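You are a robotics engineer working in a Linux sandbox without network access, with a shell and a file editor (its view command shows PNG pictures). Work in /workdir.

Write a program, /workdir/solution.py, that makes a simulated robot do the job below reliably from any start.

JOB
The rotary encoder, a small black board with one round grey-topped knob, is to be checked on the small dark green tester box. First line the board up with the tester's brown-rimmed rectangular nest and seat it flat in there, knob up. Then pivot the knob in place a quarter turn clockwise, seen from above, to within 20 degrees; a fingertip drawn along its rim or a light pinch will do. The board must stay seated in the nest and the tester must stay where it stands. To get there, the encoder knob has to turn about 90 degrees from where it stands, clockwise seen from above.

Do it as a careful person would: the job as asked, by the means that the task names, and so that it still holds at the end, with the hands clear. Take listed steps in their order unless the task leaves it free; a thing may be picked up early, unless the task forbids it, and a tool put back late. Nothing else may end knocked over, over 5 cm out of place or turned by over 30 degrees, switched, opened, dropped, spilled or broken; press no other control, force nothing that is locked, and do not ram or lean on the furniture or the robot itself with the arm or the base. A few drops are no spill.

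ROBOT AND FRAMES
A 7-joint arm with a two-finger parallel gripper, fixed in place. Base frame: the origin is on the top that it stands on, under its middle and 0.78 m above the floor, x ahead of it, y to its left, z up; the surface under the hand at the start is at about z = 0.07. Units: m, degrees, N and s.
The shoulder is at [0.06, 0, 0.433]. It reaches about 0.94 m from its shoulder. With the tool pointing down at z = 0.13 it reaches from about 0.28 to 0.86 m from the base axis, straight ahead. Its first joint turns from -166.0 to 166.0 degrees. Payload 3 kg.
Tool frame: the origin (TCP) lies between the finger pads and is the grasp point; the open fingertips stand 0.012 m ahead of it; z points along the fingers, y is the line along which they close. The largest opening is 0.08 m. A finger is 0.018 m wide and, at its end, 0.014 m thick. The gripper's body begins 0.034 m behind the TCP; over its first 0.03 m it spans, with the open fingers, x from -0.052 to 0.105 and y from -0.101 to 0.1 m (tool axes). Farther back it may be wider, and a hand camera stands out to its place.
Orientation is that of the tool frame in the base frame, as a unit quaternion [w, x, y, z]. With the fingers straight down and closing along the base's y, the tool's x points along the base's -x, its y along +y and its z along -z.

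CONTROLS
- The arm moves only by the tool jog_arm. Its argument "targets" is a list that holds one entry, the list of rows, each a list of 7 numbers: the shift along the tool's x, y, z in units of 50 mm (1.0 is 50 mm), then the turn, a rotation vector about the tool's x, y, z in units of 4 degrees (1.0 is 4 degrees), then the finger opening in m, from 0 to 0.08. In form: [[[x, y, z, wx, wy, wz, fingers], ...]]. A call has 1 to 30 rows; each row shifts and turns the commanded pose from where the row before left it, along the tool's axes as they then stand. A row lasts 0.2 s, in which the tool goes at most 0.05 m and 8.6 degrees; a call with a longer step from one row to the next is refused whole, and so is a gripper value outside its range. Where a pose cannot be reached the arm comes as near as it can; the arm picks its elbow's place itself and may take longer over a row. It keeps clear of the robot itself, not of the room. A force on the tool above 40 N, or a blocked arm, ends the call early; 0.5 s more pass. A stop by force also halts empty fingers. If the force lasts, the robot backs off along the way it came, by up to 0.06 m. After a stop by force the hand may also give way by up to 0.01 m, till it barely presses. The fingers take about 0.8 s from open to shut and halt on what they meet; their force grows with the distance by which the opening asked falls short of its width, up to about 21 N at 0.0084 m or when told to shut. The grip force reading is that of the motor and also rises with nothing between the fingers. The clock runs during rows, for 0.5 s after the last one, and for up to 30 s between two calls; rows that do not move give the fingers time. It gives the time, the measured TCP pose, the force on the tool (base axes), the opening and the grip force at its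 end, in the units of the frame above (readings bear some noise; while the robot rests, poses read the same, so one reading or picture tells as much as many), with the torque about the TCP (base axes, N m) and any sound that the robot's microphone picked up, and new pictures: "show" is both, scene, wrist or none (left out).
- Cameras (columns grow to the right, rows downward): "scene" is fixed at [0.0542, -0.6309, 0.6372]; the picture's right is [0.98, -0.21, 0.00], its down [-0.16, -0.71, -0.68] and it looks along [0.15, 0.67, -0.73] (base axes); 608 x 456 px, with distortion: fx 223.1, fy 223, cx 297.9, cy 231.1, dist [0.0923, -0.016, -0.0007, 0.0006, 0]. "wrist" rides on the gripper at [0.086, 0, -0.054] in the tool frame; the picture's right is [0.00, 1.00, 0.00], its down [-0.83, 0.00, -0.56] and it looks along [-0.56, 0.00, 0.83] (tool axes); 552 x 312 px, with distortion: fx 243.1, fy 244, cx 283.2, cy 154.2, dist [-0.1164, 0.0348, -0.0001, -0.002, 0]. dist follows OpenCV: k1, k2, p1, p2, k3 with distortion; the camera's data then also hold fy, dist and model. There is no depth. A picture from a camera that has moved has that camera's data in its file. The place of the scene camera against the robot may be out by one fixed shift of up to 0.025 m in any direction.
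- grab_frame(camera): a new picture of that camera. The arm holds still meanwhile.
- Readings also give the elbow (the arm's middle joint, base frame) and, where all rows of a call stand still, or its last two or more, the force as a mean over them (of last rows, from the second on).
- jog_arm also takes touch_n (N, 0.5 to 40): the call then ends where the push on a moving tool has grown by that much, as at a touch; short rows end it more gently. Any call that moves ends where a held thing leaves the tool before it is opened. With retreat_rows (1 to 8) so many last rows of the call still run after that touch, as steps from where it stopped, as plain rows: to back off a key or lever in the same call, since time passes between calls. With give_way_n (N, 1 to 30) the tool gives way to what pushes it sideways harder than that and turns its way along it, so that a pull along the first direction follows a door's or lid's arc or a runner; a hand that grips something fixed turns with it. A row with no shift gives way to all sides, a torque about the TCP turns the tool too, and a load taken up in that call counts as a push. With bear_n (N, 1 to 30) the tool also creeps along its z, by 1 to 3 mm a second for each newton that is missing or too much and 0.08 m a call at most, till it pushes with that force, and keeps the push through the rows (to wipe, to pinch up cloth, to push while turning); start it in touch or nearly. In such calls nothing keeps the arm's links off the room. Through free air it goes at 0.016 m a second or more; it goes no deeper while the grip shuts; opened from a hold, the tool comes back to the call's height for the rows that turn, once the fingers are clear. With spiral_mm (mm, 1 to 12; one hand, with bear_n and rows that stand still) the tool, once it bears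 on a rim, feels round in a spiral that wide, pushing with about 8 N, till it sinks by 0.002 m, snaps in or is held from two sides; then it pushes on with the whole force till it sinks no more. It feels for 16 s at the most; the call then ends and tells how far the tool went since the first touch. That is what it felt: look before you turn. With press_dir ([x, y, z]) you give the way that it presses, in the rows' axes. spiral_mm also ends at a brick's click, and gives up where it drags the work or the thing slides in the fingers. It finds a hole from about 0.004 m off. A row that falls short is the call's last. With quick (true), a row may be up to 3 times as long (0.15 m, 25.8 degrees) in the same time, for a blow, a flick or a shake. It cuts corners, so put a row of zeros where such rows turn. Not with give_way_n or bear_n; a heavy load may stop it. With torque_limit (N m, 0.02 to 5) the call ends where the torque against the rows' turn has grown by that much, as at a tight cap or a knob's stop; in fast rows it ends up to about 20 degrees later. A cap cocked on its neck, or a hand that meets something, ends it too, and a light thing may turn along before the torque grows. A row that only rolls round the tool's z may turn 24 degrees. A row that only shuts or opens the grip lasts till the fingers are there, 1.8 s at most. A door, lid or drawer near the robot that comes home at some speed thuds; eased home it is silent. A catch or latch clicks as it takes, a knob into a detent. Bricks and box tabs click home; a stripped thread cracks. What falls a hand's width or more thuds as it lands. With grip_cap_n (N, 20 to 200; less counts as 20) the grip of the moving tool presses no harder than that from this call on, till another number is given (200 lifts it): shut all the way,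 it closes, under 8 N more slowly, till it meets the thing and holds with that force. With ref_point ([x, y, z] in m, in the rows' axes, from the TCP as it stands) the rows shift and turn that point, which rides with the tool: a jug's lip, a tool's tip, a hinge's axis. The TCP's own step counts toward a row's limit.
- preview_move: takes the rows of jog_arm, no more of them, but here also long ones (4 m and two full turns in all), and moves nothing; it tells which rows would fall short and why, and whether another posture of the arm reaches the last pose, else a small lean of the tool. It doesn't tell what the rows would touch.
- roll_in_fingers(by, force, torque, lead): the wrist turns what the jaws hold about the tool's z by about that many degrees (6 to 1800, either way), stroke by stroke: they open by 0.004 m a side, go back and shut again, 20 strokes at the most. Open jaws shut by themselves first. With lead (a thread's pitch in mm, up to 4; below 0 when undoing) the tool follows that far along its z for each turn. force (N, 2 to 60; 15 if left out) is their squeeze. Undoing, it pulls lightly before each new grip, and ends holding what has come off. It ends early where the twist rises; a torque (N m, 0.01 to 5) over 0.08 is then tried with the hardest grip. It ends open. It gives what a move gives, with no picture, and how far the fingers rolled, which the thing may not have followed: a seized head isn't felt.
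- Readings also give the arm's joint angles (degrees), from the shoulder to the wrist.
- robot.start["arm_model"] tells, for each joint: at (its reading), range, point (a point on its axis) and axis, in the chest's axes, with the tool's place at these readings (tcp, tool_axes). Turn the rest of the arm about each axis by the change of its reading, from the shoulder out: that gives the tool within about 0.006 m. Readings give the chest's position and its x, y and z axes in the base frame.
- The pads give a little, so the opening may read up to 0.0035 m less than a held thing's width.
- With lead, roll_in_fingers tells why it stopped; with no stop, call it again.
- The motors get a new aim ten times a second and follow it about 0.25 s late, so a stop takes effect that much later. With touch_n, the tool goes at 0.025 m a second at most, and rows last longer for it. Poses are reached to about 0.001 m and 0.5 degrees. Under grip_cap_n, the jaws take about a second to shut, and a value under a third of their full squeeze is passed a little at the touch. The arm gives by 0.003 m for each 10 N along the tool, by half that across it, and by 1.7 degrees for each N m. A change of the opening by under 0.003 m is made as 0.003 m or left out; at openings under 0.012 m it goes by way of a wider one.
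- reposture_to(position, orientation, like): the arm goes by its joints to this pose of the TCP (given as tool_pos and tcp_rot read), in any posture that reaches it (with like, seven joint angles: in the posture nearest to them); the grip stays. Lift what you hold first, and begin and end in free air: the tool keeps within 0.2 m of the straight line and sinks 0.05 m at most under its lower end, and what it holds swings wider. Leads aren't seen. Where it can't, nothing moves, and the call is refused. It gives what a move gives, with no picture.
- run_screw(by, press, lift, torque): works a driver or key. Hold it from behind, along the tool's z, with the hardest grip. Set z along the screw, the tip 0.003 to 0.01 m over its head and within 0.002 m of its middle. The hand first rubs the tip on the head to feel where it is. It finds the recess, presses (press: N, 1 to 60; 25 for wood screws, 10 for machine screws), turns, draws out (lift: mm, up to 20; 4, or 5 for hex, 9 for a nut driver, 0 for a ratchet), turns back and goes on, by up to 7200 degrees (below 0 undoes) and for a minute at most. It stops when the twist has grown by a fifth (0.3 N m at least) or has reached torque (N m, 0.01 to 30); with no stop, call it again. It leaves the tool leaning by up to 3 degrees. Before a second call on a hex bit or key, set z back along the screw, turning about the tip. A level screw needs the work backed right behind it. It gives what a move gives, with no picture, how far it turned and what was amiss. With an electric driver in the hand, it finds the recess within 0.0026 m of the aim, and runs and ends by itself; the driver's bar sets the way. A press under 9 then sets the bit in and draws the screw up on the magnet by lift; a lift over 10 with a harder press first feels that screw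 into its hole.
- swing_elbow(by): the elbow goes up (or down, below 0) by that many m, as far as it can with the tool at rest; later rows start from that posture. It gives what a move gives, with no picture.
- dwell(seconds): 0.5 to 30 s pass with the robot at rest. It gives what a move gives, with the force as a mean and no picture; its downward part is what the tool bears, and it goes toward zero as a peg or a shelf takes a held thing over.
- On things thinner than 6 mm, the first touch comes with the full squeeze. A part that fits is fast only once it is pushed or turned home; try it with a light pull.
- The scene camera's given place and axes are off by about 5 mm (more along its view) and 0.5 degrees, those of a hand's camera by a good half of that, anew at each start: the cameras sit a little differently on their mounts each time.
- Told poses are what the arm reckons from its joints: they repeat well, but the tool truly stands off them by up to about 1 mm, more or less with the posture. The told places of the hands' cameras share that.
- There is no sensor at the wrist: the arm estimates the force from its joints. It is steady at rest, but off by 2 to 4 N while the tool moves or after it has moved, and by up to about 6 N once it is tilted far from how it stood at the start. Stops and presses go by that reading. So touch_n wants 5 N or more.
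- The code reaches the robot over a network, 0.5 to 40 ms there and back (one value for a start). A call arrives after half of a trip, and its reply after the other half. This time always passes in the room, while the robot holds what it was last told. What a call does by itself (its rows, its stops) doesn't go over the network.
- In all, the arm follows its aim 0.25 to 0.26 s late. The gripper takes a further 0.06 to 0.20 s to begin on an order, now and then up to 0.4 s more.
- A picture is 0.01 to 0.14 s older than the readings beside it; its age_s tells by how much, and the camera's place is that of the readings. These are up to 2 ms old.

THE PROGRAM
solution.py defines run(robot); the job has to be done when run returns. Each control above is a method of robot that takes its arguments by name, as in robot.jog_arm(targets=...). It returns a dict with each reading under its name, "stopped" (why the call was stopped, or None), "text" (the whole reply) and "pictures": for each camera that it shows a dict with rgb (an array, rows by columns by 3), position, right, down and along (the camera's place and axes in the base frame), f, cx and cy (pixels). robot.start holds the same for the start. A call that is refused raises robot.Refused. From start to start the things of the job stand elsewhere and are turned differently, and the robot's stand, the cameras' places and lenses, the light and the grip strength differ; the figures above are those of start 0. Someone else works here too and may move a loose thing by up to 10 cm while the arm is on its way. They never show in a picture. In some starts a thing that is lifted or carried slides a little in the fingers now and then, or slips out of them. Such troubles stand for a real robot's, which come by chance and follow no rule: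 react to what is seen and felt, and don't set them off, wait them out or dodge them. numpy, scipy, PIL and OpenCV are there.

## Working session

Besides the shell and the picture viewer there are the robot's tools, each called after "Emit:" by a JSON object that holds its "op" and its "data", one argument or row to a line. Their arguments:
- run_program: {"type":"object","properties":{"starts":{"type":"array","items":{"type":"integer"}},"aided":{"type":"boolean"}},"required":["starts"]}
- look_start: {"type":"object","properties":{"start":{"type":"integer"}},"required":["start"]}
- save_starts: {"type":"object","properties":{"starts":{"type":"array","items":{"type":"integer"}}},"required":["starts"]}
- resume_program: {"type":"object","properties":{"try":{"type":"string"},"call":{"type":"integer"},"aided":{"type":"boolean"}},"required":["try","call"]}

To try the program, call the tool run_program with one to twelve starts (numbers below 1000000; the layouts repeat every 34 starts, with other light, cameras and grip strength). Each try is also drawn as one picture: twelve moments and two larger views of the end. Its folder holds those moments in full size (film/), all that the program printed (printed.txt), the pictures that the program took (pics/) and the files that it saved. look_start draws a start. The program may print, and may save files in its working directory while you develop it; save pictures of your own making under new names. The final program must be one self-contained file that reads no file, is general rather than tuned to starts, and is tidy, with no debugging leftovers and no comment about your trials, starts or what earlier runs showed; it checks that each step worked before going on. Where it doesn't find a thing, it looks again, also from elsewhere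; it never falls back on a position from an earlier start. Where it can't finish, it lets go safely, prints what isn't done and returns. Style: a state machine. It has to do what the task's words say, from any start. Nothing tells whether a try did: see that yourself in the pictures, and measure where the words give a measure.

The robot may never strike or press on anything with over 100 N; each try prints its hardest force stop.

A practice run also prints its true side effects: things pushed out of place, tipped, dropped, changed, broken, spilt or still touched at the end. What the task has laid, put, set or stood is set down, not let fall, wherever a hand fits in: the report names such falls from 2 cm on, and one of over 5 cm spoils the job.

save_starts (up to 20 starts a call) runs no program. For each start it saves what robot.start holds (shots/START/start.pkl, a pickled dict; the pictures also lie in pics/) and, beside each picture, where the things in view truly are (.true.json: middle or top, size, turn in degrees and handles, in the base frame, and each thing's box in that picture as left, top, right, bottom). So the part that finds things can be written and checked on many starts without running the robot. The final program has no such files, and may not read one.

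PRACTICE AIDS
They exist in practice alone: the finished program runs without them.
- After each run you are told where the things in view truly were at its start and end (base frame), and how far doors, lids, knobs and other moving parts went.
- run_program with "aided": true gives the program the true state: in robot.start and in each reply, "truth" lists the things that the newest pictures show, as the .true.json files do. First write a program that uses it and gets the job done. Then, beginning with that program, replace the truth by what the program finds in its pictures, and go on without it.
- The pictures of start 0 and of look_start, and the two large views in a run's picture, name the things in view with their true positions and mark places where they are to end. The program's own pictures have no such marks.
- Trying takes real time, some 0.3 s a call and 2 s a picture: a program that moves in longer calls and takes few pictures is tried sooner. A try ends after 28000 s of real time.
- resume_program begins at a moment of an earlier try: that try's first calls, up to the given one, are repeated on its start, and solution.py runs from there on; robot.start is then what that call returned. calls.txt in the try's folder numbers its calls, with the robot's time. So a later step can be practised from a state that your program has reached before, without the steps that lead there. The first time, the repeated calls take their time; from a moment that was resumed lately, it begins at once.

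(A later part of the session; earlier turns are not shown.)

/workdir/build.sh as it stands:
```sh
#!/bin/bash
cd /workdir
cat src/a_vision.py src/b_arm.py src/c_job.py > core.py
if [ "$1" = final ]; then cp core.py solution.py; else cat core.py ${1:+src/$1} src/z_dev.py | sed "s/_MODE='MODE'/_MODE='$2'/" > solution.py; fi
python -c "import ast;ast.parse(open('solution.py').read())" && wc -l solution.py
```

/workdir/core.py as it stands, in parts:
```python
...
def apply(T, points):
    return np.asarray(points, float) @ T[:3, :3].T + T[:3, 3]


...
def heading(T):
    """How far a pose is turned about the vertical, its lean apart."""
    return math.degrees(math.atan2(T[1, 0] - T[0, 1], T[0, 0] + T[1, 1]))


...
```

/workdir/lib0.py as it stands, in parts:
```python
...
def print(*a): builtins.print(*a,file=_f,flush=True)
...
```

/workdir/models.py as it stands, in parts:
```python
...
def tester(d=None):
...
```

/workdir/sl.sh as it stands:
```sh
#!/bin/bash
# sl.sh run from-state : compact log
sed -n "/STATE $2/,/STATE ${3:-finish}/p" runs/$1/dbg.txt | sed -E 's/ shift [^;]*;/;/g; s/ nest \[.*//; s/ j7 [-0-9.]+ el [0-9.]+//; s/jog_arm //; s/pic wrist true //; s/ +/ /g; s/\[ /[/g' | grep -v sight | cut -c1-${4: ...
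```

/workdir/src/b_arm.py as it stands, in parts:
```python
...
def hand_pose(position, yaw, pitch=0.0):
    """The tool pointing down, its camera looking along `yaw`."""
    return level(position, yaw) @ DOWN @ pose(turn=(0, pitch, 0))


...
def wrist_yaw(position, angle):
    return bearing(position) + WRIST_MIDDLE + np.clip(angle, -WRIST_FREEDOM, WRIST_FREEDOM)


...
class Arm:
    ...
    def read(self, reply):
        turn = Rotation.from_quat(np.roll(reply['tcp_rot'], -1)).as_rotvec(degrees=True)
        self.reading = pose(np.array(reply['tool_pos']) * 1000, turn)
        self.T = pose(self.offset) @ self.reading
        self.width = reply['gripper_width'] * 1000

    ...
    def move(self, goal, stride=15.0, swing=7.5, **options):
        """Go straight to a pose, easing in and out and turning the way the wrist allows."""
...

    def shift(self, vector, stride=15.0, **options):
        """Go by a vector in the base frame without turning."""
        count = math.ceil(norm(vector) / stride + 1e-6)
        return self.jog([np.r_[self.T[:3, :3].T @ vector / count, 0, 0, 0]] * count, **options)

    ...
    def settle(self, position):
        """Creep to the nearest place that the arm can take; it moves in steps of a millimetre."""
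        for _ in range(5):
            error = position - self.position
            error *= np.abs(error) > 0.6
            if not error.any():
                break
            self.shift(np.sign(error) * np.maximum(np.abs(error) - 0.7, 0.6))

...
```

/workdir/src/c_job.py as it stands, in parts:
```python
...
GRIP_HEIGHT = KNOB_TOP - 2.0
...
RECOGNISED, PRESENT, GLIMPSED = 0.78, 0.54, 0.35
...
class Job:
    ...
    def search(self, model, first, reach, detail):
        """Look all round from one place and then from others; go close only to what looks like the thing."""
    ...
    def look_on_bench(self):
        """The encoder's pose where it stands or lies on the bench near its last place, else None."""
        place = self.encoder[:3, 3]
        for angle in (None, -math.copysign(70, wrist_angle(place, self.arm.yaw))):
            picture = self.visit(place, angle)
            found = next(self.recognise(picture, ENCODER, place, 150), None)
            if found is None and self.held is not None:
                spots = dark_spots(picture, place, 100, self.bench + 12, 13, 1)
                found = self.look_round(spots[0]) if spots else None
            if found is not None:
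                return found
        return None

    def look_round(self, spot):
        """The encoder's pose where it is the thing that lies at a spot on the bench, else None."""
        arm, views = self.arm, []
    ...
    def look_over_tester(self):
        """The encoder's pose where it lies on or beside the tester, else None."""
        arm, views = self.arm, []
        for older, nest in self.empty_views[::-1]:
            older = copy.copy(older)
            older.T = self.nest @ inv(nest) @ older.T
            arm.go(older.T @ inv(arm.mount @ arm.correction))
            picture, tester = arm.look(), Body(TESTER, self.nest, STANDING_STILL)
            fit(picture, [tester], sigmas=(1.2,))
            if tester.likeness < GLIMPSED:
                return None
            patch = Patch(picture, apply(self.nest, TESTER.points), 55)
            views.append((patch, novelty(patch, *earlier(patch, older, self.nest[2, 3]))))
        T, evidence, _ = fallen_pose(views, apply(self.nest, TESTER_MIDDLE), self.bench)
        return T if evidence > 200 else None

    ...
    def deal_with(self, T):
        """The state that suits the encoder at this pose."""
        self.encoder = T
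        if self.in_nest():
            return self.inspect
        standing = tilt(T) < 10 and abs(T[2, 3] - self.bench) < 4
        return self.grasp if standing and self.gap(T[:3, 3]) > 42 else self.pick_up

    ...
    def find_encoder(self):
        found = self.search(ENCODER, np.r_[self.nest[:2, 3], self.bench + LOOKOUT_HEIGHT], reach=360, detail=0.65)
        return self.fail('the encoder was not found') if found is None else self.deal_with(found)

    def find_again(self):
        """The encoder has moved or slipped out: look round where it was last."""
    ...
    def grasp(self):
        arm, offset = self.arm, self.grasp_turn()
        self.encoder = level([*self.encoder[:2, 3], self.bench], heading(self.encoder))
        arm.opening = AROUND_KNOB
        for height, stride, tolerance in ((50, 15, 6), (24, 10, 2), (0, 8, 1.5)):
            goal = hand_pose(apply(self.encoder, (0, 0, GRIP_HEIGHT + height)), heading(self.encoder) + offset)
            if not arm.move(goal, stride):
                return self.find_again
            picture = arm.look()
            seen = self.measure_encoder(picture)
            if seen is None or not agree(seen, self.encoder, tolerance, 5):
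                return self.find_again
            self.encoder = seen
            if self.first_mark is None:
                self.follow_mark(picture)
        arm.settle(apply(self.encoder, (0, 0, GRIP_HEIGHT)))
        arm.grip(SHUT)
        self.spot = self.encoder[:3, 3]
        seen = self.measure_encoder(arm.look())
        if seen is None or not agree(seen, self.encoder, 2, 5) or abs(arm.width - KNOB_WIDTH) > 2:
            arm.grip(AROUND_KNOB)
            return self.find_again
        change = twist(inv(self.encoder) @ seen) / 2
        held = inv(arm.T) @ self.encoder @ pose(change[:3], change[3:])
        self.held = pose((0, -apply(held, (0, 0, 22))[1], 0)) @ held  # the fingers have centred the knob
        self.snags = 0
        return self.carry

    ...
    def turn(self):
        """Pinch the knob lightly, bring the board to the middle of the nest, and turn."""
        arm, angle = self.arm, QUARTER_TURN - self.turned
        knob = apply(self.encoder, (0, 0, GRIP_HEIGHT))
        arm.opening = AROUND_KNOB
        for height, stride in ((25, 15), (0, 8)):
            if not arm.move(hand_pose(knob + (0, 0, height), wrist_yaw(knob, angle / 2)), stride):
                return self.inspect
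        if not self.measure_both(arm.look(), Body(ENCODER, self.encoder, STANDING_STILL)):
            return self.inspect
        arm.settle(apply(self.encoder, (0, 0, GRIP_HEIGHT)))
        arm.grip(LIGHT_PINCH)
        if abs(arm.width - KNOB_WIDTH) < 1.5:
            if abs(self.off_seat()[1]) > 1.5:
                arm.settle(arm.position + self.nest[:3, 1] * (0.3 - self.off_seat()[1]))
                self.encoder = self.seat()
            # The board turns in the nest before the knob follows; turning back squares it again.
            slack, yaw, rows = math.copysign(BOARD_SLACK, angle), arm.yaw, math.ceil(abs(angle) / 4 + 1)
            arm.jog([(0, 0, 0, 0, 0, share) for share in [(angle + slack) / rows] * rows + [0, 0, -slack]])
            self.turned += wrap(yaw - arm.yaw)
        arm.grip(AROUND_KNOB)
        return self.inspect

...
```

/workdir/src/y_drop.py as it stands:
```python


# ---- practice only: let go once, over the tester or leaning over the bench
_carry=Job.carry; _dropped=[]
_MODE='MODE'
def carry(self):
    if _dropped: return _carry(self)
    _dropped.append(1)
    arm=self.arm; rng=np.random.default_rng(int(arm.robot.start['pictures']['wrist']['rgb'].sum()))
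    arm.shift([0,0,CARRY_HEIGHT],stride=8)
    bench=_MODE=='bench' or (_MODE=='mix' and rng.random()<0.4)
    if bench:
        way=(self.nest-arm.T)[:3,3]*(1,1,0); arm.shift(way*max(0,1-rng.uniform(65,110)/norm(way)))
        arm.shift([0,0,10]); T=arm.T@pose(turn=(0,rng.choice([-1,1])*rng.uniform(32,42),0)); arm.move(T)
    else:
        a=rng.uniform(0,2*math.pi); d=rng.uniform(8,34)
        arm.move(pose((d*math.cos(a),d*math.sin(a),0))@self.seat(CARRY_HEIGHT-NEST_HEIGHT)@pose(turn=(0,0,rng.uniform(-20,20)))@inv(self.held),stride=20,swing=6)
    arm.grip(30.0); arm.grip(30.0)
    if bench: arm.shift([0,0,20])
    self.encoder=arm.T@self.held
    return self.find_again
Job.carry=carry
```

```bash
cd /workdir && ./sl.sh 020_start20 carry start_over 190 | head -120
```

```text
STATE carry
 #29 t 44.7 p [198.9 -454.6 133.4] F [0.2, -0.1, -2.3] w 0.0139 27.1 
 #30 t 47.3 p [315.1 -535.4 132.6] F [-2.2, -0.1, 1.6] w 0.0 19.4 stopped in row 11: the held thing left the tool; the commanded pose is now the measured one
STATE line_up
STATE find_again
 #31 t 48.2 p [314.4 -535. 160.5] F [0.7, -0.3, 0.1] w 0.0 19.7 
 #32 t 49.8 p [314.5 -535.1 160.4] F [0.8, -0.3, -0.1] w 0.0799 0.0 
STATE look_over_tester
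 #33 t 52.1 p [369.9 -568.6 151. ] F [0.6, 0.7, 0.8] w 0.0799 0.1 
 #34 enc [0.299, -0.512, 0.077] -79.0 0 knob [0.296, -0.513, 0.093] 0.1
 fit T like 0.31 at [352.36 -555.49 87.73] yaw -56.8 tilt 0.1;
 #35 t 53.6 p [369.6 -568.4 190.5] F [0.0, 0.9, 0.3] w 0.0799 0.0 
 #36 t 55.6 p [296.5 -546.9 189.7] F [1.2, 0.9, 0.9] w 0.0799 0.0 
 #37 enc [0.299, -0.512, 0.077] -79.0 0 knob [0.296, -0.513, 0.093] 0.1
 fit E like 0.88 at [295.2 -512.49 70.77] yaw -78.9 tilt 0.0;
 fit E like 0.57 at [295.45 -512.71 70.78] yaw 100.3 tilt 0.0;
 fit E like 0.57 at [295.49 -512.74 70.78] yaw 105.1 tilt 0.0;
STATE grasp
 #38 t 58.6 p [296.5 -513.6 147.8] F [0.8, -0.1, 1.2] w 0.0448 0.0 
 #39 enc [0.299, -0.512, 0.077] -79.0 0 knob [0.296, -0.513, 0.093] 0.1
 fit E like 0.90 at [295.34 -512.55 70.8 ] yaw -79.2 tilt 0.0;
 #40 t 60.1 p [295.8 -513.3 123.3] F [0.0, 0.5, 1.2] w 0.0448 0.0 
 #41 enc [0.299, -0.512, 0.077] -79.0 0 knob [0.296, -0.513, 0.093] 0.1
 fit E like 0.90 at [294.97 -512.58 70.82] yaw -79.2 tilt 0.0;
 #42 t 61.8 p [295.6 -514.1 106.8] F [-3.9, 11.0, 21.4] w 0.043 0.0 
 #43 enc [0.299, -0.512, 0.077] -79.0 0 knob [0.296, -0.513, 0.093] 0.1
 fit E like 0.86 at [294.84 -512.6 70.8 ] yaw -79.0 tilt 0.1;
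 #44 t 62.7 p [296. -514.4 105.6] F [-6.3, 15.0, 32.4] w 0.0425 0.1 
 #45 t 63.5 p [295.1 -514. 105.3] F [0.5, 2.2, 2.2] w 0.0448 0.0 stopped in row 1: the force on the tool passed its limit at 65 N (the readings are from after the stop); the commanded pose i
 #46 t 64.8 p [296. -515.1 101.2] F [-1.3, 5.5, 6.3] w 0.0443 0.1 
 #47 t 65.5 p [296. -515. 101.] F [-2.1, 4.2, 8.9] w 0.0445 0.1 
 #48 t 66.3 p [296. -514.8 100.9] F [-0.7, 2.2, 10.3] w 0.0448 0.0 
 #49 t 67.5 p [296.8 -515.6 101.7] F [1.2, -1.0, 10.5] w 0.014 26.8 
 #50 enc [0.299, -0.516, 0.078] -76.0 4 knob [0.296, -0.516, 0.094] 0.1
 fit E like 0.86 at [296.32 -515.86 70.82] yaw -74.2 tilt 0.1;
 #51 t 69.3 p [296.4 -515.6 101.9] F [0.1, 0.7, 1.3] w 0.045 0.2 
STATE find_again
 #52 t 70.7 p [296.6 -514. 155. ] F [0.4, 0.8, -0.3] w 0.0452 0.0 
 #53 t 71.8 p [296.6 -514.1 154.9] F [0.9, 1.0, -0.3] w 0.0799 0.0 
 #54 t 73.0 p [296.4 -513.7 189.9] F [0.1, 0.2, 0.9] w 0.0799 0.0 
 #55 t 74.1 p [274.8 -514.4 189.3] F [1.0, -0.2, 0.6] w 0.0799 0.0 
 #56 enc [0.299, -0.516, 0.077] -76.0 0 knob [0.296, -0.517, 0.093] 0.0
 fit E like 0.54 at [313.29 -345.27 70.78] yaw 143.8 tilt 0.0;
 fit E like 0.42 at [319.39 -343.7 70.77] yaw -41.7 tilt 0.0;
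 fit E like 0.47 at [315.15 -342.03 70.78] yaw -164.4 tilt 0.0;
 fit E like 0.60 at [314. -342.66 70.78] yaw 125.2 tilt 0.0;
STATE look_round
 #57 t 78.6 p [325.1 -534.3 145.5] F [-1.1, 2.2, 1.6] w 0.0799 0.0 
 #58 enc [0.299, -0.516, 0.077] -76.0 0 knob [0.296, -0.517, 0.093] 0.0
 #59 t 81.2 p [328.5 -539.7 145.8] F [0.1, -0.5, 0.8] w 0.0799 0.0 
 #60 enc [0.299, -0.516, 0.077] -76.0 0 knob [0.296, -0.517, 0.093] 0.0
 #61 t 83.7 p [328.9 -547. 145.5] F [0.5, -0.5, -0.1] w 0.0799 0.0 
 #62 enc [0.299, -0.516, 0.077] -76.0 0 knob [0.296, -0.517, 0.093] 0.0
 #63 t 86.1 p [320.6 -549.7 145.5] F [0.5, 0.8, 1.1] w 0.0799 0.1 
 #64 enc [0.299, -0.516, 0.077] -76.0 0 knob [0.296, -0.517, 0.093] 0.0
 fallen 252 of 642 knob [327.44 -528.53 96.65] tilt 20
 #65 t 89.9 p [320.8 -549.2 190. ] F [0.2, 1.1, -1.4] w 0.0799 0.1 
 #66 t 91.7 p [291.7 -493.6 189.1] F [0.3, -0.4, 0.6] w 0.0799 0.1 
 #67 enc [0.299, -0.516, 0.077] -76.0 0 knob [0.296, -0.517, 0.093] 0.0
 fit E like 0.60 at [307.8 -555.12 70.78] yaw 17.3 tilt 0.0;
 fit E like 0.57 at [309.01 -556.67 70.78] yaw 79.5 tilt 0.0;
 fit E like 0.51 at [311.26 -555.3 70.78] yaw 165.1 tilt 0.0;
 fit E like 0.45 at [307.72 -555.51 70.77] yaw -152.9 tilt 0.0;
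 fit E like 0.62 at [331.59 -526.34 70.78] yaw -37.8 tilt 0.0;
 fit E like 0.06 at [336.83 -524.79 70.78] yaw -128.0 tilt 0.0;
 fit E like 0.46 at [336.77 -527.83 70.78] yaw 30.9 tilt 0.0;
 fit E like 0.87 at [295.55 -516.14 70.78] yaw -76.5 tilt 0.0;
 fit E like 0.65 at [295.4 -516.49 70.78] yaw 30.0 tilt 0.0;
 fit E like 0.62 at [295.94 -516.12 70.78] yaw 97.5 tilt 0.0;
 fit E like 0.69 at [295.56 -516.45 70.78] yaw -18.5 tilt 0.0;
STATE grasp
 #68 t 97.5 p [296.6 -517.6 148.7] F [0.5, 1.0, 0.8] w 0.045 0.1 
 #69 enc [0.299, -0.516, 0.077] -76.0 0 knob [0.296, -0.517, 0.093] 0.0
 fit E like 0.87 at [295.94 -516.43 70.79] yaw -76.6 tilt 0.0;
 #70 t 99.0 p [297.4 -516.9 123.1] F [0.2, 0.6, 2.4] w 0.045 0.1 
 #71 enc [0.299, -0.516, 0.077] -76.0 0 knob [0.296, -0.517, 0.093] 0.0
 fit E like 0.90 at [296.13 -516.31 70.81] yaw -76.7 tilt 0.0;
 #72 t 100.7 p [295.1 -517.9 102.3] F [-3.3, 4.8, 10.4] w 0.0443 0.0 
 #73 enc [0.299, -0.516, 0.077] -76.0 0 knob [0.296, -0.517, 0.093] 0.0
 fit E like 0.87 at [295.89 -516.46 70.83] yaw -76.5 tilt 0.0;
 #74 t 101.6 p [295.2 -518. 102.1] F [-6.1, 7.0, 16.7] w 0.0437 0.0 
 #75 t 102.3 p [295.3 -518.1 101.9] F [-8.7, 8.5, 21.2] w 0.0436 0.1 
 #76 t 103.1 p [295.5 -518.3 101.7] F [-11.3, 9.8, 25.6] w 0.043 0.0 
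 #77 t 103.8 p [295.6 -518.3 101.5] F [-14.3, 11.4, 30.2] w 0.0428 0.0 
 #78 t 104.6 p [295.6 -518.2 101.3] F [-13.8, 10.5, 31.5] w 0.043 0.0 
 #79 t 106.2 p [298.8 -521.5 100.5] F [-2.4, -1.8, 25.0] w 0.014 27.1 click 
 #80 enc [0.299, -0.522, 0.078] -72.0 2 knob [0.295, -0.522, 0.093] -0.0
 fit E like 0.84 at [295.04 -521.45 70.64] yaw -70.1 tilt 0.1;
 #81 t 108.7 p [298.4 -521.8 100.8] F [-0.5, 0.8, 0.4] w 0.0452 0.0 click 
STATE find_again
 #82 t 110.0 p [300.5 -516.4 148.4] F [-0.5, -0.6, -0.7] w 0.0452 0.1 
 #83 t 111.2 p [300.5 -516.6 148.3] F [-0.4, -0.8, -0.5] w 0.0799 0.1 
 #84 t 112.3 p [300.8 -516.6 189.6] F [0.5, 0.1, -0.7] w 0.0799 0.1 
 #85 t 113.5 p [275.9 -517.7 190.2] F [0.2, 0.5, 0.1] w 0.0799 0.0 
 #86 enc [0.299, -0.522, 0.077] -72.0 0 knob [0.295, -0.523, 0.093] -0.0
 fit E like 0.54 at [313.73 -347.58 70.78] yaw 143.7 tilt 0.0;
 fit E like 0.38 at [319.72 -345.89 70.77] yaw -48.8 tilt 0.0;
 fit E like 0.48 at [315.54 -343.4 70.78] yaw -163.7 tilt 0.0;
 fit E like 0.58 at [317.52 -346.36 70.78] yaw 120.7 tilt 0.0;
 fit E like 0.30 at [334.12 -527.03 70.78] yaw 158.9 tilt 0.0;
 fit E like 0.56 at [306.01 -556.35 70.78] yaw 42.5 tilt 0.0;
STATE look_round
 #87 t 118.3 p [330.9 -531.6 144.5] F [-0.7, 0.7, 1.0] w 0.0799 0.0 
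 #88 enc [0.299, -0.522, 0.077] -72.0 0 knob [0.295, -0.523, 0.093] -0.0
 #89 t 120.9 p [337.4 -537.5 145.6] F [1.0, -0.1, 0.5] w 0.0799 0.1 
 #90 enc [0.299, -0.522, 0.077] -72.0 0 knob [0.295, -0.523, 0.093] -0.0
 #91 t 123.3 p [335.8 -544.5 145.5] F [1.2, 0.8, 0.1] w 0.0799 0.0 
 #92 enc [0.299, -0.522, 0.077] -72.0 0 knob [0.295, -0.523, 0.093] -0.0
 #93 t 125.8 p [328.3 -546.5 145.8] F [0.8, -0.1, 0.6] w 0.0799 0.1 
 #94 enc [0.299, -0.522, 0.077] -72.0 0 knob [0.295, -0.523, 0.093] -0.0
 fallen 209 of 400 knob [333.09 -532.28 96.28] tilt 19
 #95 t 129.6 p [328.2 -546.8 189.4] F [0.5, 0.6, 0.2] w 0.0799 0.0 
 #96 t 131.3 p [292.9 -496.6 190.2] F [1.5, -0.4, 1.5] w 0.0799 0.0 
 #97 enc [0.299, -0.522, 0.077] -72.0 0 knob [0.295, -0.523, 0.093] -0.0
 fit E like 0.89 at [294.63 -522.51 70.79] yaw -72.6 tilt 0.0;
 fit E like 0.58 at [295.47 -521.91 70.78] yaw 105.6 tilt 0.0;
 fit E like 0.64 at [292.75 -523.21 70.78] yaw 15.3 tilt 0.0;
 fit E like 0.70 at [294.57 -522.8 70.78] yaw -15.6 tilt 0.0;
STATE grasp
 #98 t 136.3 p [296.3 -523.5 148.9] F [0.4, 0.8, 0.0] w 0.045 0.1 
```

```bash
cd /workdir && ./sl.sh 020_start27 carry start_over 190 | head -70
```

```text
STATE carry
 #28 t 47.4 p [132.9 -519.9 131.7] F [-0.4, -0.7, -1.7] w 0.0139 20.2 
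 #29 t 52.0 p [268.9 -530.9 132.5] F [-1.7, -1.5, 0.5] w 0.0 15.2 stopped in row 21: the held thing left the tool; the commanded pose is now the measured one
STATE line_up
STATE find_again
 #30 t 52.9 p [268.4 -530.3 159.3] F [-0.5, 0.2, -1.1] w 0.0 15.4 
 #31 t 54.2 p [268.4 -530.3 159.3] F [-0.4, 0.1, -1.4] w 0.08 0.0 
STATE look_over_tester
 #32 t 57.5 p [334.2 -534.2 139.7] F [-1.6, -0.3, 0.1] w 0.08 0.1 
 #33 enc [0.264, -0.525, 0.077] -88.0 0 knob [0.26, -0.525, 0.093] -0.0
 fit T like -0.02 at [317.94 -532.88 88.19] yaw -36.9 tilt 0.0;
 #34 t 58.9 p [334.2 -533.7 184.8] F [0.3, -1.0, -0.6] w 0.08 0.0 
 #35 t 61.2 p [253.1 -548.2 183.7] F [-0.2, -0.6, 0.3] w 0.08 0.1 
 #36 enc [0.264, -0.525, 0.077] -88.0 0 knob [0.26, -0.525, 0.093] -0.0
 fit E like 0.92 at [260.55 -525.37 69.34] yaw -88.7 tilt 0.0;
STATE pick_up
 plan True (array([260.56, -525.37, 98.34]), 'lean', 0, 'open', 45.0, 'held', array([-0. , 0. , -29. , -0. , 0.01, -74.06]))
 #37 t 65.9 p [261.1 -523.9 148.2] F [-1.3, 0.4, 0.8] w 0.045 0.0 
 #38 t 67.5 p [261.3 -524.6 116. ] F [0.4, -1.3, 1.8] w 0.045 0.0 
 #39 t 69.8 p [261.1 -524.9 98.9] F [-1.4, -0.6, 0.7] w 0.045 0.1 
 #40 t 70.9 p [261.1 -524.9 98.9] F [-1.5, -0.7, 0.7] w 0.0139 19.8 
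STATE put_down
 landing (array([225. , -385. , 98.89]), 'lean', 0, 'tilt', 0)
 #41 t 72.5 p [261.3 -525. 132.4] F [-0.6, -0.7, -0.5] w 0.0139 19.7 
 #42 t 75.2 p [225.3 -384.6 132.8] F [-1.5, -2.1, 0.3] w 0.0 15.1 stopped in row 11: the held thing left the tool; the commanded pose is now the measured one
STATE find_again
 #43 t 76.2 p [225.6 -384.4 159.5] F [-0.3, -1.2, -0.4] w 0.0 15.6 
 #44 t 77.7 p [225.7 -384.4 159.5] F [-0.5, -1.3, -0.5] w 0.08 0.0 
 #45 t 78.6 p [225. -384.2 184. ] F [0.5, -0.5, -1.2] w 0.08 0.0 
 #46 t 79.7 p [204.3 -378.8 184.1] F [0.7, -1.6, 0.1] w 0.08 0.1 
 #47 enc [0.235, -0.381, 0.077] -90.0 0 knob [0.232, -0.381, 0.093] -0.4
 fit E like 0.91 at [231.75 -382.27 69.34] yaw -90.2 tilt 0.0;
 fit E like 0.63 at [231.94 -382.41 69.34] yaw 89.9 tilt 0.0;
 fit E like 0.66 at [231.82 -382.48 69.34] yaw 133.0 tilt 0.0;
 fit E like 0.63 at [231.84 -382.18 69.34] yaw 60.4 tilt 0.0;
STATE grasp
 #48 t 82.7 p [232.7 -380.7 147.9] F [-0.9, -0.2, 0.4] w 0.045 0.0 
 #49 enc [0.235, -0.381, 0.077] -90.0 0 knob [0.232, -0.381, 0.093] -0.4
 fit E like 0.89 at [232.1 -381.81 69.35] yaw -90.4 tilt 0.0;
 #50 t 84.1 p [233.2 -381.7 121.9] F [-0.2, -0.2, -0.3] w 0.045 0.1 
 #51 enc [0.235, -0.381, 0.077] -90.0 0 knob [0.232, -0.381, 0.093] -0.4
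 fit E like 0.91 at [232.37 -381.92 69.35] yaw -90.4 tilt 0.0;
 #52 t 85.7 p [233.6 -380.7 97.4] F [-0.8, -0.6, 0.5] w 0.045 0.1 
 #53 enc [0.235, -0.381, 0.077] -90.0 0 knob [0.232, -0.381, 0.093] -0.4
 fit E like 0.89 at [232.08 -381.99 69.34] yaw -90.3 tilt 0.0;
 #54 t 87.6 p [233.5 -380.5 97.1] F [-0.3, -0.5, 0.8] w 0.0139 20.1 
 #55 enc [0.236, -0.381, 0.078] -90.0 0 knob [0.232, -0.381, 0.094] -0.4
 fit E like 0.87 at [232.23 -381.66 69.41] yaw -90.5 tilt 0.0;
STATE carry
 #56 t 89.2 p [232.9 -380.6 131.3] F [0.3, -1.4, -0.5] w 0.0139 20.4 
 #57 t 92.4 p [319.4 -534.9 131.9] F [-0.8, 0.9, -0.5] w 0.0139 19.9 
STATE line_up
 #58 enc [0.32, -0.533, 0.112] -32.0 0 knob [0.319, -0.536, 0.128] -0.4
 fit E like 0.64 at [317.98 -536.7 104.28] yaw -31.3 tilt 1.0;
 fit E like 0.64 at [317.95 -536.68 104.28] yaw -31.3 tilt 1.1;
 fit E like -0.04 at [316.1 -539.09 99.59] yaw -27.4 tilt 5.9;
 fit E like -0.08 at [315.38 -540.3 96.16] yaw -30.0 tilt 7.1;
 fit E like 0.63 at [317.94 -536.57 104.19] yaw -31.0 tilt 1.2; T like -0.03 at [320.43 -534.91 88.38] yaw -44.5 tilt 0.1;
 board in
STATE start_over
STATE carry
 #95 t 152.8 p [232.4 -380.6 131.4] F [-0.1, -1.1, -0.3] w 0.0139 19.8 
 #96 t 155.9 p [366.4 -483.7 132.6] F [-1.3, -0.5, 0.9] w 0.0139 20.2 
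STATE line_up
 #97 enc [0.368, -0.483, 0.113] -45.0 0 knob [0.365, -0.485, 0.128] -0.4
 fit E like 0.72 at [365.05 -485.05 104.61] yaw -45.2 tilt 1.1;
 fit E like 0.72 at [365.04 -484.99 104.57] yaw -44.7 tilt 1.1;
 fit E like 0.08 at [365.44 -484.84 97.09] yaw -43.4 tilt 0.4;
 fit E like -0.10 at [365.01 -485.21 93.7 ] yaw -45.0 tilt 1.0;
 fit E like 0.71 at [364.99 -485.06 104.61] yaw -45.1 tilt 1.2; T like 0.90 at [368.29 -481.87 89.57] yaw -45.0 tilt 0.1;
```

```bash
cd /workdir && python - <<'E'
import glob,re,numpy as np
n=0
for d in sorted(glob.glob('runs/0*_start*/dbg.txt')):
    P=[(eval(m[1]),float(m[2])) for m in re.finditer(r'nest (\[[-0-9., ]+\]) (-?[\d.]+)',open(d).read())]
    if len(P)<2: continue
    n+=1
    mv=max(np.linalg.norm(np.subtract(p[0],P[0][0])) for p in P)*1000; tu=max(abs((p[1]-P[0][1]+180)%360-180) for p in P)
    if mv>2.5 or tu>2: print(d,round(mv,1),tu)
print(n)
E
python - <<'E'
p='/workdir/src/b_arm.py'; s=open(p).read()
s=s.replace('''    def shift(self, vector, stride=15.0, **options):''','''    def approach(self, goal, near):
        """Move to a pose, slowly and ready to stop at a touch where that is near things; False if stopped."""
        return self.move(goal, 5.0, touch_n=8) if near else self.move(goal)

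    def shift(self, vector, stride=15.0, **options):''')
print(s.count('def approach'))
E
```

```text
runs/006_start5/dbg.txt 6.7 2.0
runs/007_start3/dbg.txt 3.2 1.0
runs/008_start12/dbg.txt 3.6 0.0
runs/012_start30/dbg.txt 76.1 56.0
runs/020_start20/dbg.txt 16.3 18.0
100
1
```

```bash
cd /workdir && python - <<'E'
import re,numpy as np
last=None;st=''
prev=[]
for ln in open('runs/012_start30/dbg.txt'):
    if ln.startswith('STATE'): st=ln.split()[1]
    m=re.search(r'nest (\[[-0-9., ]+\]) (-?[\d.]+)',ln)
    if m:
        p=eval(m[1])
        if last is not None and np.linalg.norm(np.subtract(p,last))>0.003:
            print('---- moved',last,p,st); print(''.join(x[:170].rstrip()+'\n' for x in prev[-10:]))
        last=p
    if ' t ' in ln or ln.startswith('STATE'): prev.append(ln)
E
```

```text
---- moved [0.357, -0.541, 0.09] [0.29, -0.505, 0.09] find_tester
  #66 jog_arm t 114.4 p [ 356.  -542.6  126.7] F [-1.0, -0.6, 4.6] w 0.0135 35.5 j7 -117.4 el 0.6161 click
STATE start_over
STATE put_down
  #68 jog_arm t 115.9 p [ 356.1 -542.9  131.4] F [1.3, 0.0, -0.4] w 0.0135 35.9 j7 -117.2 el 0.6189
  #69 jog_arm t 118.1 p [ 223.9 -498.5  132.7] F [0.6, -0.1, 0.5] w 0.0135 36.2 j7 -131.1 el 0.6641 click
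  #70 jog_arm t 119.4 p [ 224.8 -499.6  116.6] F [-0.4, -0.2, 0.9] w 0.0135 35.9 j7 -120.2 el 0.6518
  #71 jog_arm t 121.3 p [ 224.8 -501.   107.9] F [-0.3, 0.0, 4.0] w 0.0135 35.6 j7 -120.8 el 0.6461 click stopped in row 7: the force on the tool changed by as much as wa
  #72 jog_arm t 122.2 p [ 224.5 -500.   108. ] F [0.2, -0.4, 0.4] w 0.0315 0.1 j7 -120.8 el 0.6471
STATE find_tester
  #73 jog_arm t 125.8 p [ 223.7 -499.3  399.8] F [-0.6, -1.3, 0.1] w 0.0315 0.1 j7 -96.9 el 0.751
```

```bash
cd /workdir && python - <<'E'
def sub(p,a,b):
    s=open(p).read(); assert s.count(a)==1,(a,s.count(a)); open(p,'w').write(s.replace(a,b))
A,C='src/b_arm.py','src/c_job.py'
sub(A,'''    def shift(self, vector, stride=15.0, **options):''','''    def creep(self, goal):
        """Move slowly to a pose among things; False where the hand touches one on the way."""
        return self.move(goal, stride=5, touch_n=8)

    def shift(self, vector, stride=15.0, **options):''')
sub(A,'"""Creep to the nearest place that the arm can take;','"""Go to the nearest place that the arm can take;')
sub(C,'''        for height, stride, tolerance in ((50, 15, 6), (24, 10, 2), (0, 8, 1.5)):
            goal = hand_pose(apply(self.encoder, (0, 0, GRIP_HEIGHT + height)), heading(self.encoder) + offset)
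            if not arm.move(goal, stride):
''','''        for height, travel, tolerance in ((50, arm.move, 6), (24, arm.creep, 2), (0, arm.creep, 1.5)):
            goal = hand_pose(apply(self.encoder, (0, 0, GRIP_HEIGHT + height)), heading(self.encoder) + offset)
            if not travel(goal):
''')
sub(C,'''        for height, stride in ((25, 15), (0, 8)):
            if not arm.move(hand_pose(knob + (0, 0, height), wrist_yaw(knob, angle / 2)), stride):
''','''        for height, travel in ((25, arm.move), (0, arm.creep)):
            if not travel(hand_pose(knob + (0, 0, height), wrist_yaw(knob, angle / 2))):
''')
sub(C,'''        """The encoder's pose where it lies on or beside the tester, else None."""''','''        """The encoder's pose where it lies on or beside the tester, else None. A tester that is gone is forgotten."""''')
sub(C,'''            if tester.likeness < GLIMPSED:
                return None
''','''            if tester.likeness < GLIMPSED:
                self.nest = None
                return None
''')
sub(C,'''            if found is not None:
                return self.deal_with(found)
        return self.find_tester
''','''            if found is not None:
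                return self.deal_with(found)
            if self.nest is None:
                break
        return self.find_tester
''')
sub(C,'''reach=360, detail=0.65)
''','''reach=360, detail=0.65)
        if found is None and self.encoder is not None:
            found = self.look_on_bench()
''')
E
awk 'length>120' src/[abc]_*.py; ./build.sh y_drop.py mix
```

```text
1448 solution.py
```

Emit:
{"op": "run_program", "data": {
  "starts": [1,4,20,22,27,33],
  "aided": true
}}

```text
start 1: the program ran to its end; ended at 132 s after 90 calls; force stops 0; side effects: none; picture: runs/021_start1/film.png
truly, at the start (base frame, m): rotary encoder middle [0.232, -0.49, 0.077], turned -11.0 degrees; encoder nest top [0.345, -0.529, 0.09], turned -45.0 degrees; encoder knob middle [0.231, -0.493, 0.093], turned to 0.0 degrees (shut 0.0, open 360.0); positioning module middle [0.576, -0.082, 0.36], turned -44.0 degrees; charger board middle [0.522, -0.027, 0.358], turned -50.0 degrees; positioning module middle [0.611, -0.117, 0.36], turned -44.0 degrees; capacitor middle [0.472, 0.009, 0.437], turned -44.0 degrees; charger board middle [0.486, 0.008, 0.358], turned -49.0 degrees; display module middle [0.578, -0.077, 0.293], turned -46.0 degrees; positioning drawer middle [0.614, -0.079, 0.37], slid to 0.0 (shut 0.0, open 0.115); controller board middle [0.527, -0.017, 0.297], turned -52.0 degrees; blank boards drawer middle [0.614, -0.079, 0.435], slid to -0.0 (shut 0.0, open 0.115); chargers drawer middle [0.524, 0.011, 0.37], slid to 0.0 (shut 0.0, open 0.115); capacitors drawer middle [0.524, 0.011, 0.435], slid to 0.0 (shut 0.0, open 0.115); display module middle [0.616, -0.115, 0.293], turned -42.0 degrees; controller board middle [0.49, 0.012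, 0.297], turned -49.0 degrees
truly, at the end (base frame, m): rotary encoder middle [0.345, -0.528, 0.097], turned -43.0 degrees; encoder nest top [0.345, -0.529, 0.09], turned -45.0 degrees; encoder knob middle [0.343, -0.53, 0.113], turned to 89.6 degrees (shut 0.0, open 360.0); encoder tester switch middle [0.373, -0.572, 0.094], turned to 12.0 degrees (shut -12.0, open 12.0); encoder tester middle [0.361, -0.544, 0.083], turned -45.0 degrees; probe lead middle [0.543, -0.554, 0.077]; hot plate switch middle [0.456, -0.326, 0.097], turned to -12.0 degrees (shut -12.0, open 12.0); probe lead middle [0.611, -0.527, 0.08]; meter dial middle [0.629, -0.431, 0.11], turned to -60.0 degrees (shut -60.0, open 60.0); tare button middle [0.242, -0.272, 0.089], slid to -0.0 (shut 0.0, open 0.002); reflow hot plate middle [0.54, -0.302, 0.104], turned -45.0 degrees; multimeter middle [0.634, -0.427, 0.093], turned -45.0 degrees; parts scale middle [0.251, -0.223, 0.08], turned -45.0 degrees; test probe middle [0.707, -0.615, 0.077], turned -45.0 degrees; test probe middle [0.742, -0.58, 0.077], turned -45.0 degrees; power resistor middle [0.758, -0.529, 0.077], turned -45.0 degrees
truly, parts that move: encoder knob turns from 0 (shut) to 360 (open) degrees: 0 at the start, 0 to 89.6 on the way, 89.6 at the end; positioning drawer slides from 0 (shut) to 115 (open) mm: 0 at the start, 0 to 0 on the way, 0 at the end; blank boards drawer slides from 0 (shut) to 115 (open) mm: -0 at the start, -0 to -0 on the way, -0 at the end; chargers drawer slides from 0 (shut) to 115 (open) mm: 0 at the start, 0 to 0 on the way, 0 at the end; capacitors drawer slides from 0 (shut) to 115 (open) mm: 0 at the start, 0 to 0 on the way, 0 at the end; displays drawer slides from 0 (shut) to 115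 (open) mm: 0 at the start, 0 to 0 on the way, 0 at the end; controllers drawer slides from 0 (shut) to 115 (open) mm: 0 at the start, 0 to 0 on the way, 0 at the end; grey fan rotor turns from 0 (shut) to 360 (open) degrees: -0 at the start, -0 to -0 on the way, -0 at the end
The board is seated and the knob is turned by 91 degrees clockwise.
grasp carry find_again grasp carry line_up find_again look_over_tester grasp carry line_up lower inspect turn inspect finish

start 4: the program ran to its end; ended at 150 s after 99 calls; force stops 0; side effects: none; picture: runs/021_start4/film.png
truly, at the start (base frame, m): rotary encoder middle [0.288, -0.625, 0.077], turned -9.0 degrees; encoder nest top [0.425, -0.59, 0.09], turned -45.0 degrees; encoder knob middle [0.287, -0.628, 0.093], turned to 0.0 degrees (shut 0.0, open 360.0); tare button middle [0.322, -0.333, 0.089], slid to -0.0 (shut 0.0, open 0.002); parts scale middle [0.331, -0.284, 0.08], turned -45.0 degrees; hot plate switch middle [0.526, -0.326, 0.097], turned to -12.0 degrees (shut -12.0, open 12.0); reflow hot plate middle [0.611, -0.302, 0.104], turned -45.0 degrees; encoder tester middle [0.441, -0.606, 0.083], turned -45.0 degrees; pasted circuit board middle [0.477, -0.074, 0.072], turned -45.0 degrees; pasted circuit board middle [0.537, -0.113, 0.072], turned -45.0 degrees; encoder tester switch middle [0.453, -0.633, 0.094], turned to 12.0 degrees (shut -12.0, open 12.0); small prototyping board middle [0.653, -0.073, 0.423], turned -41.0 degrees; grey fan rotor middle [0.642, -0.114, 0.17], turned to -0.0 degrees (shut 0.0, open 360.0)
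truly, at the end (base frame, m): rotary encoder middle [0.426, -0.59, 0.097], turned -44.0 degrees; encoder nest top [0.425, -0.59, 0.09], turned -45.0 degrees; encoder knob middle [0.424, -0.593, 0.113], turned to 91.3 degrees (shut 0.0, open 360.0); encoder tester switch middle [0.453, -0.633, 0.094], turned to 12.0 degrees (shut -12.0, open 12.0); encoder tester middle [0.441, -0.606, 0.083], turned -45.0 degrees; probe lead middle [0.614, -0.554, 0.077]; probe lead middle [0.682, -0.527, 0.08]; hot plate switch middle [0.526, -0.326, 0.097], turned to -12.0 degrees (shut -12.0, open 12.0); meter dial middle [0.7, -0.431, 0.11], turned to -60.0 degrees (shut -60.0, open 60.0); multimeter middle [0.704, -0.427, 0.093], turned -45.0 degrees; test probe middle [0.778, -0.615, 0.077], turned -45.0 degrees; parts scale middle [0.331, -0.284, 0.08], turned -45.0 degrees; reflow hot plate middle [0.611, -0.302, 0.104], turned -45.0 degrees; test probe middle [0.813, -0.579, 0.077], turned -45.0 degrees; power resistor middle [0.829, -0.529, 0.077], turned -45.0 degrees
truly, parts that move: encoder knob turns from 0 (shut) to 360 (open) degrees: 0 at the start, -0.5 to 91.3 on the way, 91.3 at the end; tare button slides from 0 (shut) to 2 (open) mm: -0 at the start, -0 to -0 on the way, -0 at the end; hot plate switch turns from -12 (shut) to 12 (open) degrees: -12 at the start, -12 to -12 on the way, -12 at the end; encoder tester switch turns from -12 (shut) to 12 (open) degrees: 12 at the start, 12 to 12 on the way, 12 at the end; grey fan rotor turns from 0 (shut) to 360 (open) degrees: -0 at the start, -0 to -0 on the way, -0 at the end; meter dial turns from -60 (shut) to 60 (open) degrees: -60 at the start, -60 to -60 on the way, -60 at the end
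The board is seated and the knob is turned by 91 degrees clockwise.
grasp carry find_again look_over_tester pick_up put_down find_again grasp carry line_up lower inspect turn inspect finish

start 20: the program ran to its end; ended at 200 s after 133 calls; force stops 0; side effects: none; picture: runs/021_start20/film.png
truly, at the start (base frame, m): rotary encoder middle [0.201, -0.455, 0.077], turned -113.0 degrees; encoder nest top [0.327, -0.547, 0.09], turned -45.0 degrees; encoder knob middle [0.198, -0.454, 0.093], turned to 0.0 degrees (shut 0.0, open 360.0)
truly, at the end (base frame, m): rotary encoder middle [0.328, -0.545, 0.097], turned -44.0 degrees; encoder nest top [0.327, -0.547, 0.09], turned -45.0 degrees; encoder knob middle [0.325, -0.548, 0.113], turned to 91.7 degrees (shut 0.0, open 360.0); encoder tester switch middle [0.355, -0.59, 0.094], turned to 12.0 degrees (shut -12.0, open 12.0); encoder tester middle [0.342, -0.563, 0.083], turned -45.0 degrees; probe lead middle [0.543, -0.483, 0.077]; probe lead middle [0.612, -0.456, 0.08]; hot plate switch middle [0.456, -0.256, 0.097], turned to -12.0 degrees (shut -12.0, open 12.0); meter dial middle [0.629, -0.36, 0.11], turned to -60.0 degrees (shut -60.0, open 60.0); multimeter middle [0.634, -0.356, 0.093], turned -45.0 degrees; test probe middle [0.707, -0.544, 0.077], turned -45.0 degrees; reflow hot plate middle [0.54, -0.231, 0.104], turned -45.0 degrees; test probe middle [0.743, -0.509, 0.077], turned -45.0 degrees
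truly, parts that move: encoder knob turns from 0 (shut) to 360 (open) degrees: 0 at the start, -3.2 to 91.7 on the way, 91.7 at the end; encoder tester switch turns from -12 (shut) to 12 (open) degrees: 12 at the start, 12 to 12 on the way, 12 at the end; hot plate switch turns from -12 (shut) to 12 (open) degrees: -12 at the start, -12 to -12 on the way, -12 at the end; meter dial turns from -60 (shut) to 60 (open) degrees: -60 at the start, -60 to -60 on the way, -60 at the end; tare button slides from 0 (shut) to 2 (open) mm: -0 at the start, -0 to -0 on the way, -0 at the end; grey fan switch turns from -12 (shut) to 12 (open) degrees: -12 at the start, -12 to -12 on the way, -12 at the end; grey fan rotor turns from 0 (shut) to 360 (open) degrees: -0 at the start, -0 to -0 on the way, -0 at the end; lamp switch turns from -12 (shut) to 12 (open) degrees: 12 at the start, 12 to 12 on the way, 12 at the end
The board is seated and the knob is turned by 92 degrees clockwise.
grasp find_again grasp carry find_again look_round pick_up put_down find_again look_round pick_up put_down find_again grasp carry line_up lower inspect turn inspect finish

start 22: the program ran to its end; ended at 140 s after 90 calls; force stops 0; side effects: none; picture: runs/021_start22/film.png
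truly, at the start (base frame, m): rotary encoder middle [0.22, -0.49, 0.077], turned 60.0 degrees; encoder nest top [0.362, -0.475, 0.09], turned -45.0 degrees; encoder knob middle [0.222, -0.492, 0.093], turned to 0.0 degrees (shut 0.0, open 360.0); tare button middle [0.259, -0.218, 0.089], slid to -0.0 (shut 0.0, open 0.002); parts scale middle [0.268, -0.169, 0.08], turned -45.0 degrees; encoder tester middle [0.378, -0.491, 0.083], turned -45.0 degrees; encoder tester switch middle [0.39, -0.518, 0.094], turned to 12.0 degrees (shut -12.0, open 12.0)
truly, at the end (base frame, m): rotary encoder middle [0.363, -0.473, 0.097], turned -45.0 degrees; encoder nest top [0.362, -0.475, 0.09], turned -45.0 degrees; encoder knob middle [0.36, -0.475, 0.113], turned to 90.3 degrees (shut 0.0, open 360.0); encoder tester switch middle [0.39, -0.518, 0.094], turned to 12.0 degrees (shut -12.0, open 12.0); encoder tester middle [0.378, -0.491, 0.083], turned -45.0 degrees; probe lead middle [0.579, -0.519, 0.077]; hot plate switch middle [0.491, -0.291, 0.097], turned to -12.0 degrees (shut -12.0, open 12.0); probe lead middle [0.647, -0.491, 0.08]; meter dial middle [0.665, -0.396, 0.11], turned to -60.0 degrees (shut -60.0, open 60.0); reflow hot plate middle [0.575, -0.266, 0.104], turned -45.0 degrees; multimeter middle [0.669, -0.391, 0.093], turned -45.0 degrees; test probe middle [0.743, -0.58, 0.077], turned -45.0 degrees; test probe middle [0.778, -0.544, 0.077], turned -45.0 degrees
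truly, parts that move: encoder knob turns from 0 (shut) to 360 (open) degrees: 0 at the start, -1 to 90.4 on the way, 90.3 at the end; tare button slides from 0 (shut) to 2 (open) mm: -0 at the start, -0 to -0 on the way, -0 at the end; encoder tester switch turns from -12 (shut) to 12 (open) degrees: 12 at the start, 12 to 12 on the way, 12 at the end; hot plate switch turns from -12 (shut) to 12 (open) degrees: -12 at the start, -12 to -12 on the way, -12 at the end; meter dial turns from -60 (shut) to 60 (open) degrees: -60 at the start, -60 to -60 on the way, -60 at the end; grey fan switch turns from -12 (shut) to 12 (open) degrees: -12 at the start, -12 to -12 on the way, -12 at the end
The board is seated and the knob is turned by 91 degrees clockwise.
grasp carry find_again look_round pick_up put_down find_again grasp carry line_up lower inspect turn inspect finish

start 27: the program ran to its end; ended at 226 s after 149 calls; force stops 0; side effects: none; picture: runs/021_start27/film.png
truly, at the start (base frame, m): rotary encoder middle [0.131, -0.523, 0.077], turned 164.0 degrees; encoder nest top [0.369, -0.481, 0.09], turned -45.0 degrees; encoder knob middle [0.132, -0.52, 0.093], turned to 0.0 degrees (shut 0.0, open 360.0); hot plate switch middle [0.491, -0.291, 0.097], turned to -12.0 degrees (shut -12.0, open 12.0); encoder tester middle [0.384, -0.497, 0.083], turned -45.0 degrees; encoder tester switch middle [0.397, -0.524, 0.094], turned to 12.0 degrees (shut -12.0, open 12.0); reflow hot plate middle [0.575, -0.266, 0.104], turned -45.0 degrees; parts scale middle [0.274, -0.175, 0.08], turned -45.0 degrees; small prototyping board middle [0.655, -0.075, 0.423], turned -37.0 degrees; relay module middle [0.704, -0.131, 0.365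], turned -48.0 degrees; display module middle [0.613, -0.042, 0.293], turned -46.0 degrees; motion sensor board middle [0.702, -0.135, 0.297], turned -39.0 degrees; blank boards drawer middle [0.65, -0.043, 0.435], slid to -0.0 (shut 0.0, open 0.115); positioning drawer middle [0.65, -0.043, 0.37], slid to 0.0 (shut 0.0, open 0.115); relay module middle [0.741, -0.168, 0.365], turned -51.0 degrees; motion sensor board middle [0.737, -0.17, 0.297], turned -37.0 degrees
truly, at the end (base frame, m): rotary encoder middle [0.369, -0.481, 0.097], turned -46.0 degrees; encoder nest top [0.369, -0.482, 0.09], turned -45.0 degrees; encoder knob middle [0.367, -0.483, 0.113], turned to 91.2 degrees (shut 0.0, open 360.0); encoder tester switch middle [0.397, -0.524, 0.094], turned to 12.0 degrees (shut -12.0, open 12.0); encoder tester middle [0.384, -0.497, 0.083], turned -45.0 degrees; probe lead middle [0.579, -0.519, 0.077]; hot plate switch middle [0.491, -0.291, 0.097], turned to -12.0 degrees (shut -12.0, open 12.0); probe lead middle [0.647, -0.491, 0.08]; meter dial middle [0.665, -0.396, 0.11], turned to -60.0 degrees (shut -60.0, open 60.0); reflow hot plate middle [0.575, -0.266, 0.104], turned -45.0 degrees; multimeter middle [0.669, -0.391, 0.093], turned -45.0 degrees; parts scale middle [0.274, -0.175, 0.08], turned -45.0 degrees; test probe middle [0.743, -0.58, 0.077], turned -45.0 degrees; test probe middle [0.778, -0.544, 0.077], turned -45.0 degrees; grey fan switch middle [0.614, -0.145, 0.088], turned to -12.0 degrees (shut -12.0, open 12.0)
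truly, parts that move: encoder knob turns from 0 (shut) to 360 (open) degrees: 0 at the start, -8.5 to 91.2 on the way, 91.2 at the end; hot plate switch turns from -12 (shut) to 12 (open) degrees: -12 at the start, -12 to -12 on the way, -12 at the end; encoder tester switch turns from -12 (shut) to 12 (open) degrees: 12 at the start, 12 to 12 on the way, 12 at the end; blank boards drawer slides from 0 (shut) to 115 (open) mm: -0 at the start, -0 to -0 on the way, -0 at the end; positioning drawer slides from 0 (shut) to 115 (open) mm: 0 at the start, 0 to 0 on the way, 0 at the end; displays drawer slides from 0 (shut) to 115 (open) mm: 0 at the start, 0 to 0 on the way, 0 at the end; spares drawer slides from 0 (shut) to 115 (open) mm: 0 at the start, 0 to 0 on the way, 0 at the end; meter dial turns from -60 (shut) to 60 (open) degrees: -60 at the start, -60 to -60 on the way, -60 at the end
The board is seated and the knob is turned by 91 degrees clockwise.
grasp carry find_again grasp carry line_up find_again look_round pick_up put_down find_again look_round pick_up put_down find_again grasp carry line_up find_again grasp carry line_up lower inspect turn inspect turn inspect finish

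start 33: the program ran to its end; ended at 454 s after 279 calls; force stops 0; side effects: none; picture: runs/021_start33/film.png
truly, at the start (base frame, m): rotary encoder middle [0.069, -0.408, 0.077], turned -15.0 degrees; encoder nest top [0.339, -0.452, 0.09], turned -45.0 degrees; encoder knob middle [0.069, -0.411, 0.093], turned to 0.0 degrees (shut 0.0, open 360.0); hot plate switch middle [0.456, -0.256, 0.097], turned to -12.0 degrees (shut -12.0, open 12.0); encoder tester middle [0.354, -0.467, 0.083], turned -45.0 degrees; encoder tester switch middle [0.367, -0.495, 0.094], turned to 12.0 degrees (shut -12.0, open 12.0); tare button middle [0.235, -0.194, 0.089], slid to -0.0 (shut 0.0, open 0.002); reflow hot plate middle [0.54, -0.231, 0.104], turned -45.0 degrees; positioning module middle [0.576, -0.011, 0.36], turned -44.0 degrees; capacitor middle [0.523, 0.029, 0.437], turned -45.0 degrees; display module middle [0.616, -0.045, 0.293], turned -42.0 degrees; display module middle [0.578, -0.007, 0.293], turned -46.0 degrees; parts scale middle [0.245, -0.146, 0.08], turned -45.0 degrees; positioning drawer middle [0.614, -0.008, 0.37], slid to 0.0 (shut 0.0, open 0.115); motion sensor board middle [0.702, -0.135, 0.297], turned -37.0 degrees; meter dial middle [0.629, -0.361, 0.11], turned to -60.0 degrees (shut -60.0, open 60.0)
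truly, at the end (base frame, m): rotary encoder middle [0.34, -0.452, 0.097], turned -45.0 degrees; encoder nest top [0.339, -0.452, 0.09], turned -45.0 degrees; encoder knob middle [0.337, -0.455, 0.113], turned to 88.2 degrees (shut 0.0, open 360.0); encoder tester switch middle [0.367, -0.495, 0.094], turned to 12.0 degrees (shut -12.0, open 12.0); encoder tester middle [0.354, -0.468, 0.083], turned -45.0 degrees; probe lead middle [0.543, -0.484, 0.077]; hot plate switch middle [0.456, -0.256, 0.097], turned to -12.0 degrees (shut -12.0, open 12.0); probe lead middle [0.611, -0.456, 0.08]; meter dial middle [0.629, -0.361, 0.11], turned to -60.0 degrees (shut -60.0, open 60.0); tare button middle [0.235, -0.194, 0.089], slid to -0.0 (shut 0.0, open 0.002); reflow hot plate middle [0.54, -0.231, 0.104], turned -45.0 degrees; multimeter middle [0.634, -0.356, 0.093], turned -45.0 degrees; parts scale middle [0.245, -0.146, 0.08], turned -45.0 degrees; test probe middle [0.707, -0.544, 0.077], turned -45.0 degrees; test probe middle [0.742, -0.509, 0.077], turned -45.0 degrees; power resistor middle [0.758, -0.458, 0.077], turned -45.0 degrees
truly, parts that move: encoder knob turns from 0 (shut) to 360 (open) degrees: 0 at the start, -1.2 to 88.2 on the way, 88.2 at the end; hot plate switch turns from -12 (shut) to 12 (open) degrees: -12 at the start, -12 to -12 on the way, -12 at the end; encoder tester switch turns from -12 (shut) to 12 (open) degrees: 12 at the start, 12 to 12 on the way, 12 at the end; tare button slides from 0 (shut) to 2 (open) mm: -0 at the start, -0 to -0 on the way, -0 at the end; positioning drawer slides from 0 (shut) to 115 (open) mm: 0 at the start, 0 to 0 on the way, 0 at the end; meter dial turns from -60 (shut) to 60 (open) degrees: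 -60 at the start, -60 to -60 on the way, -60 at the end; displays drawer slides from 0 (shut) to 115 (open) mm: 0 at the start, 0 to 0 on the way, 0 at the end; sensors drawer slides from 0 (shut) to 115 (open) mm: 0 at the start, 0 to 0 on the way, 0 at the end
The board is seated and the knob is turned by 89 degrees clockwise.
grasp carry find_again look_round pick_up put_down find_again look_round pick_up put_down find_again look_round pick_up put_down find_again look_round pick_up put_down find_again look_round pick_up put_down find_again look_round pick_up put_down find_again look_round pick_up put_down find_again look_round pick_up put_down find_again look_round pick_up put_down find_again grasp carry line_up lower inspect turn inspect finish
```

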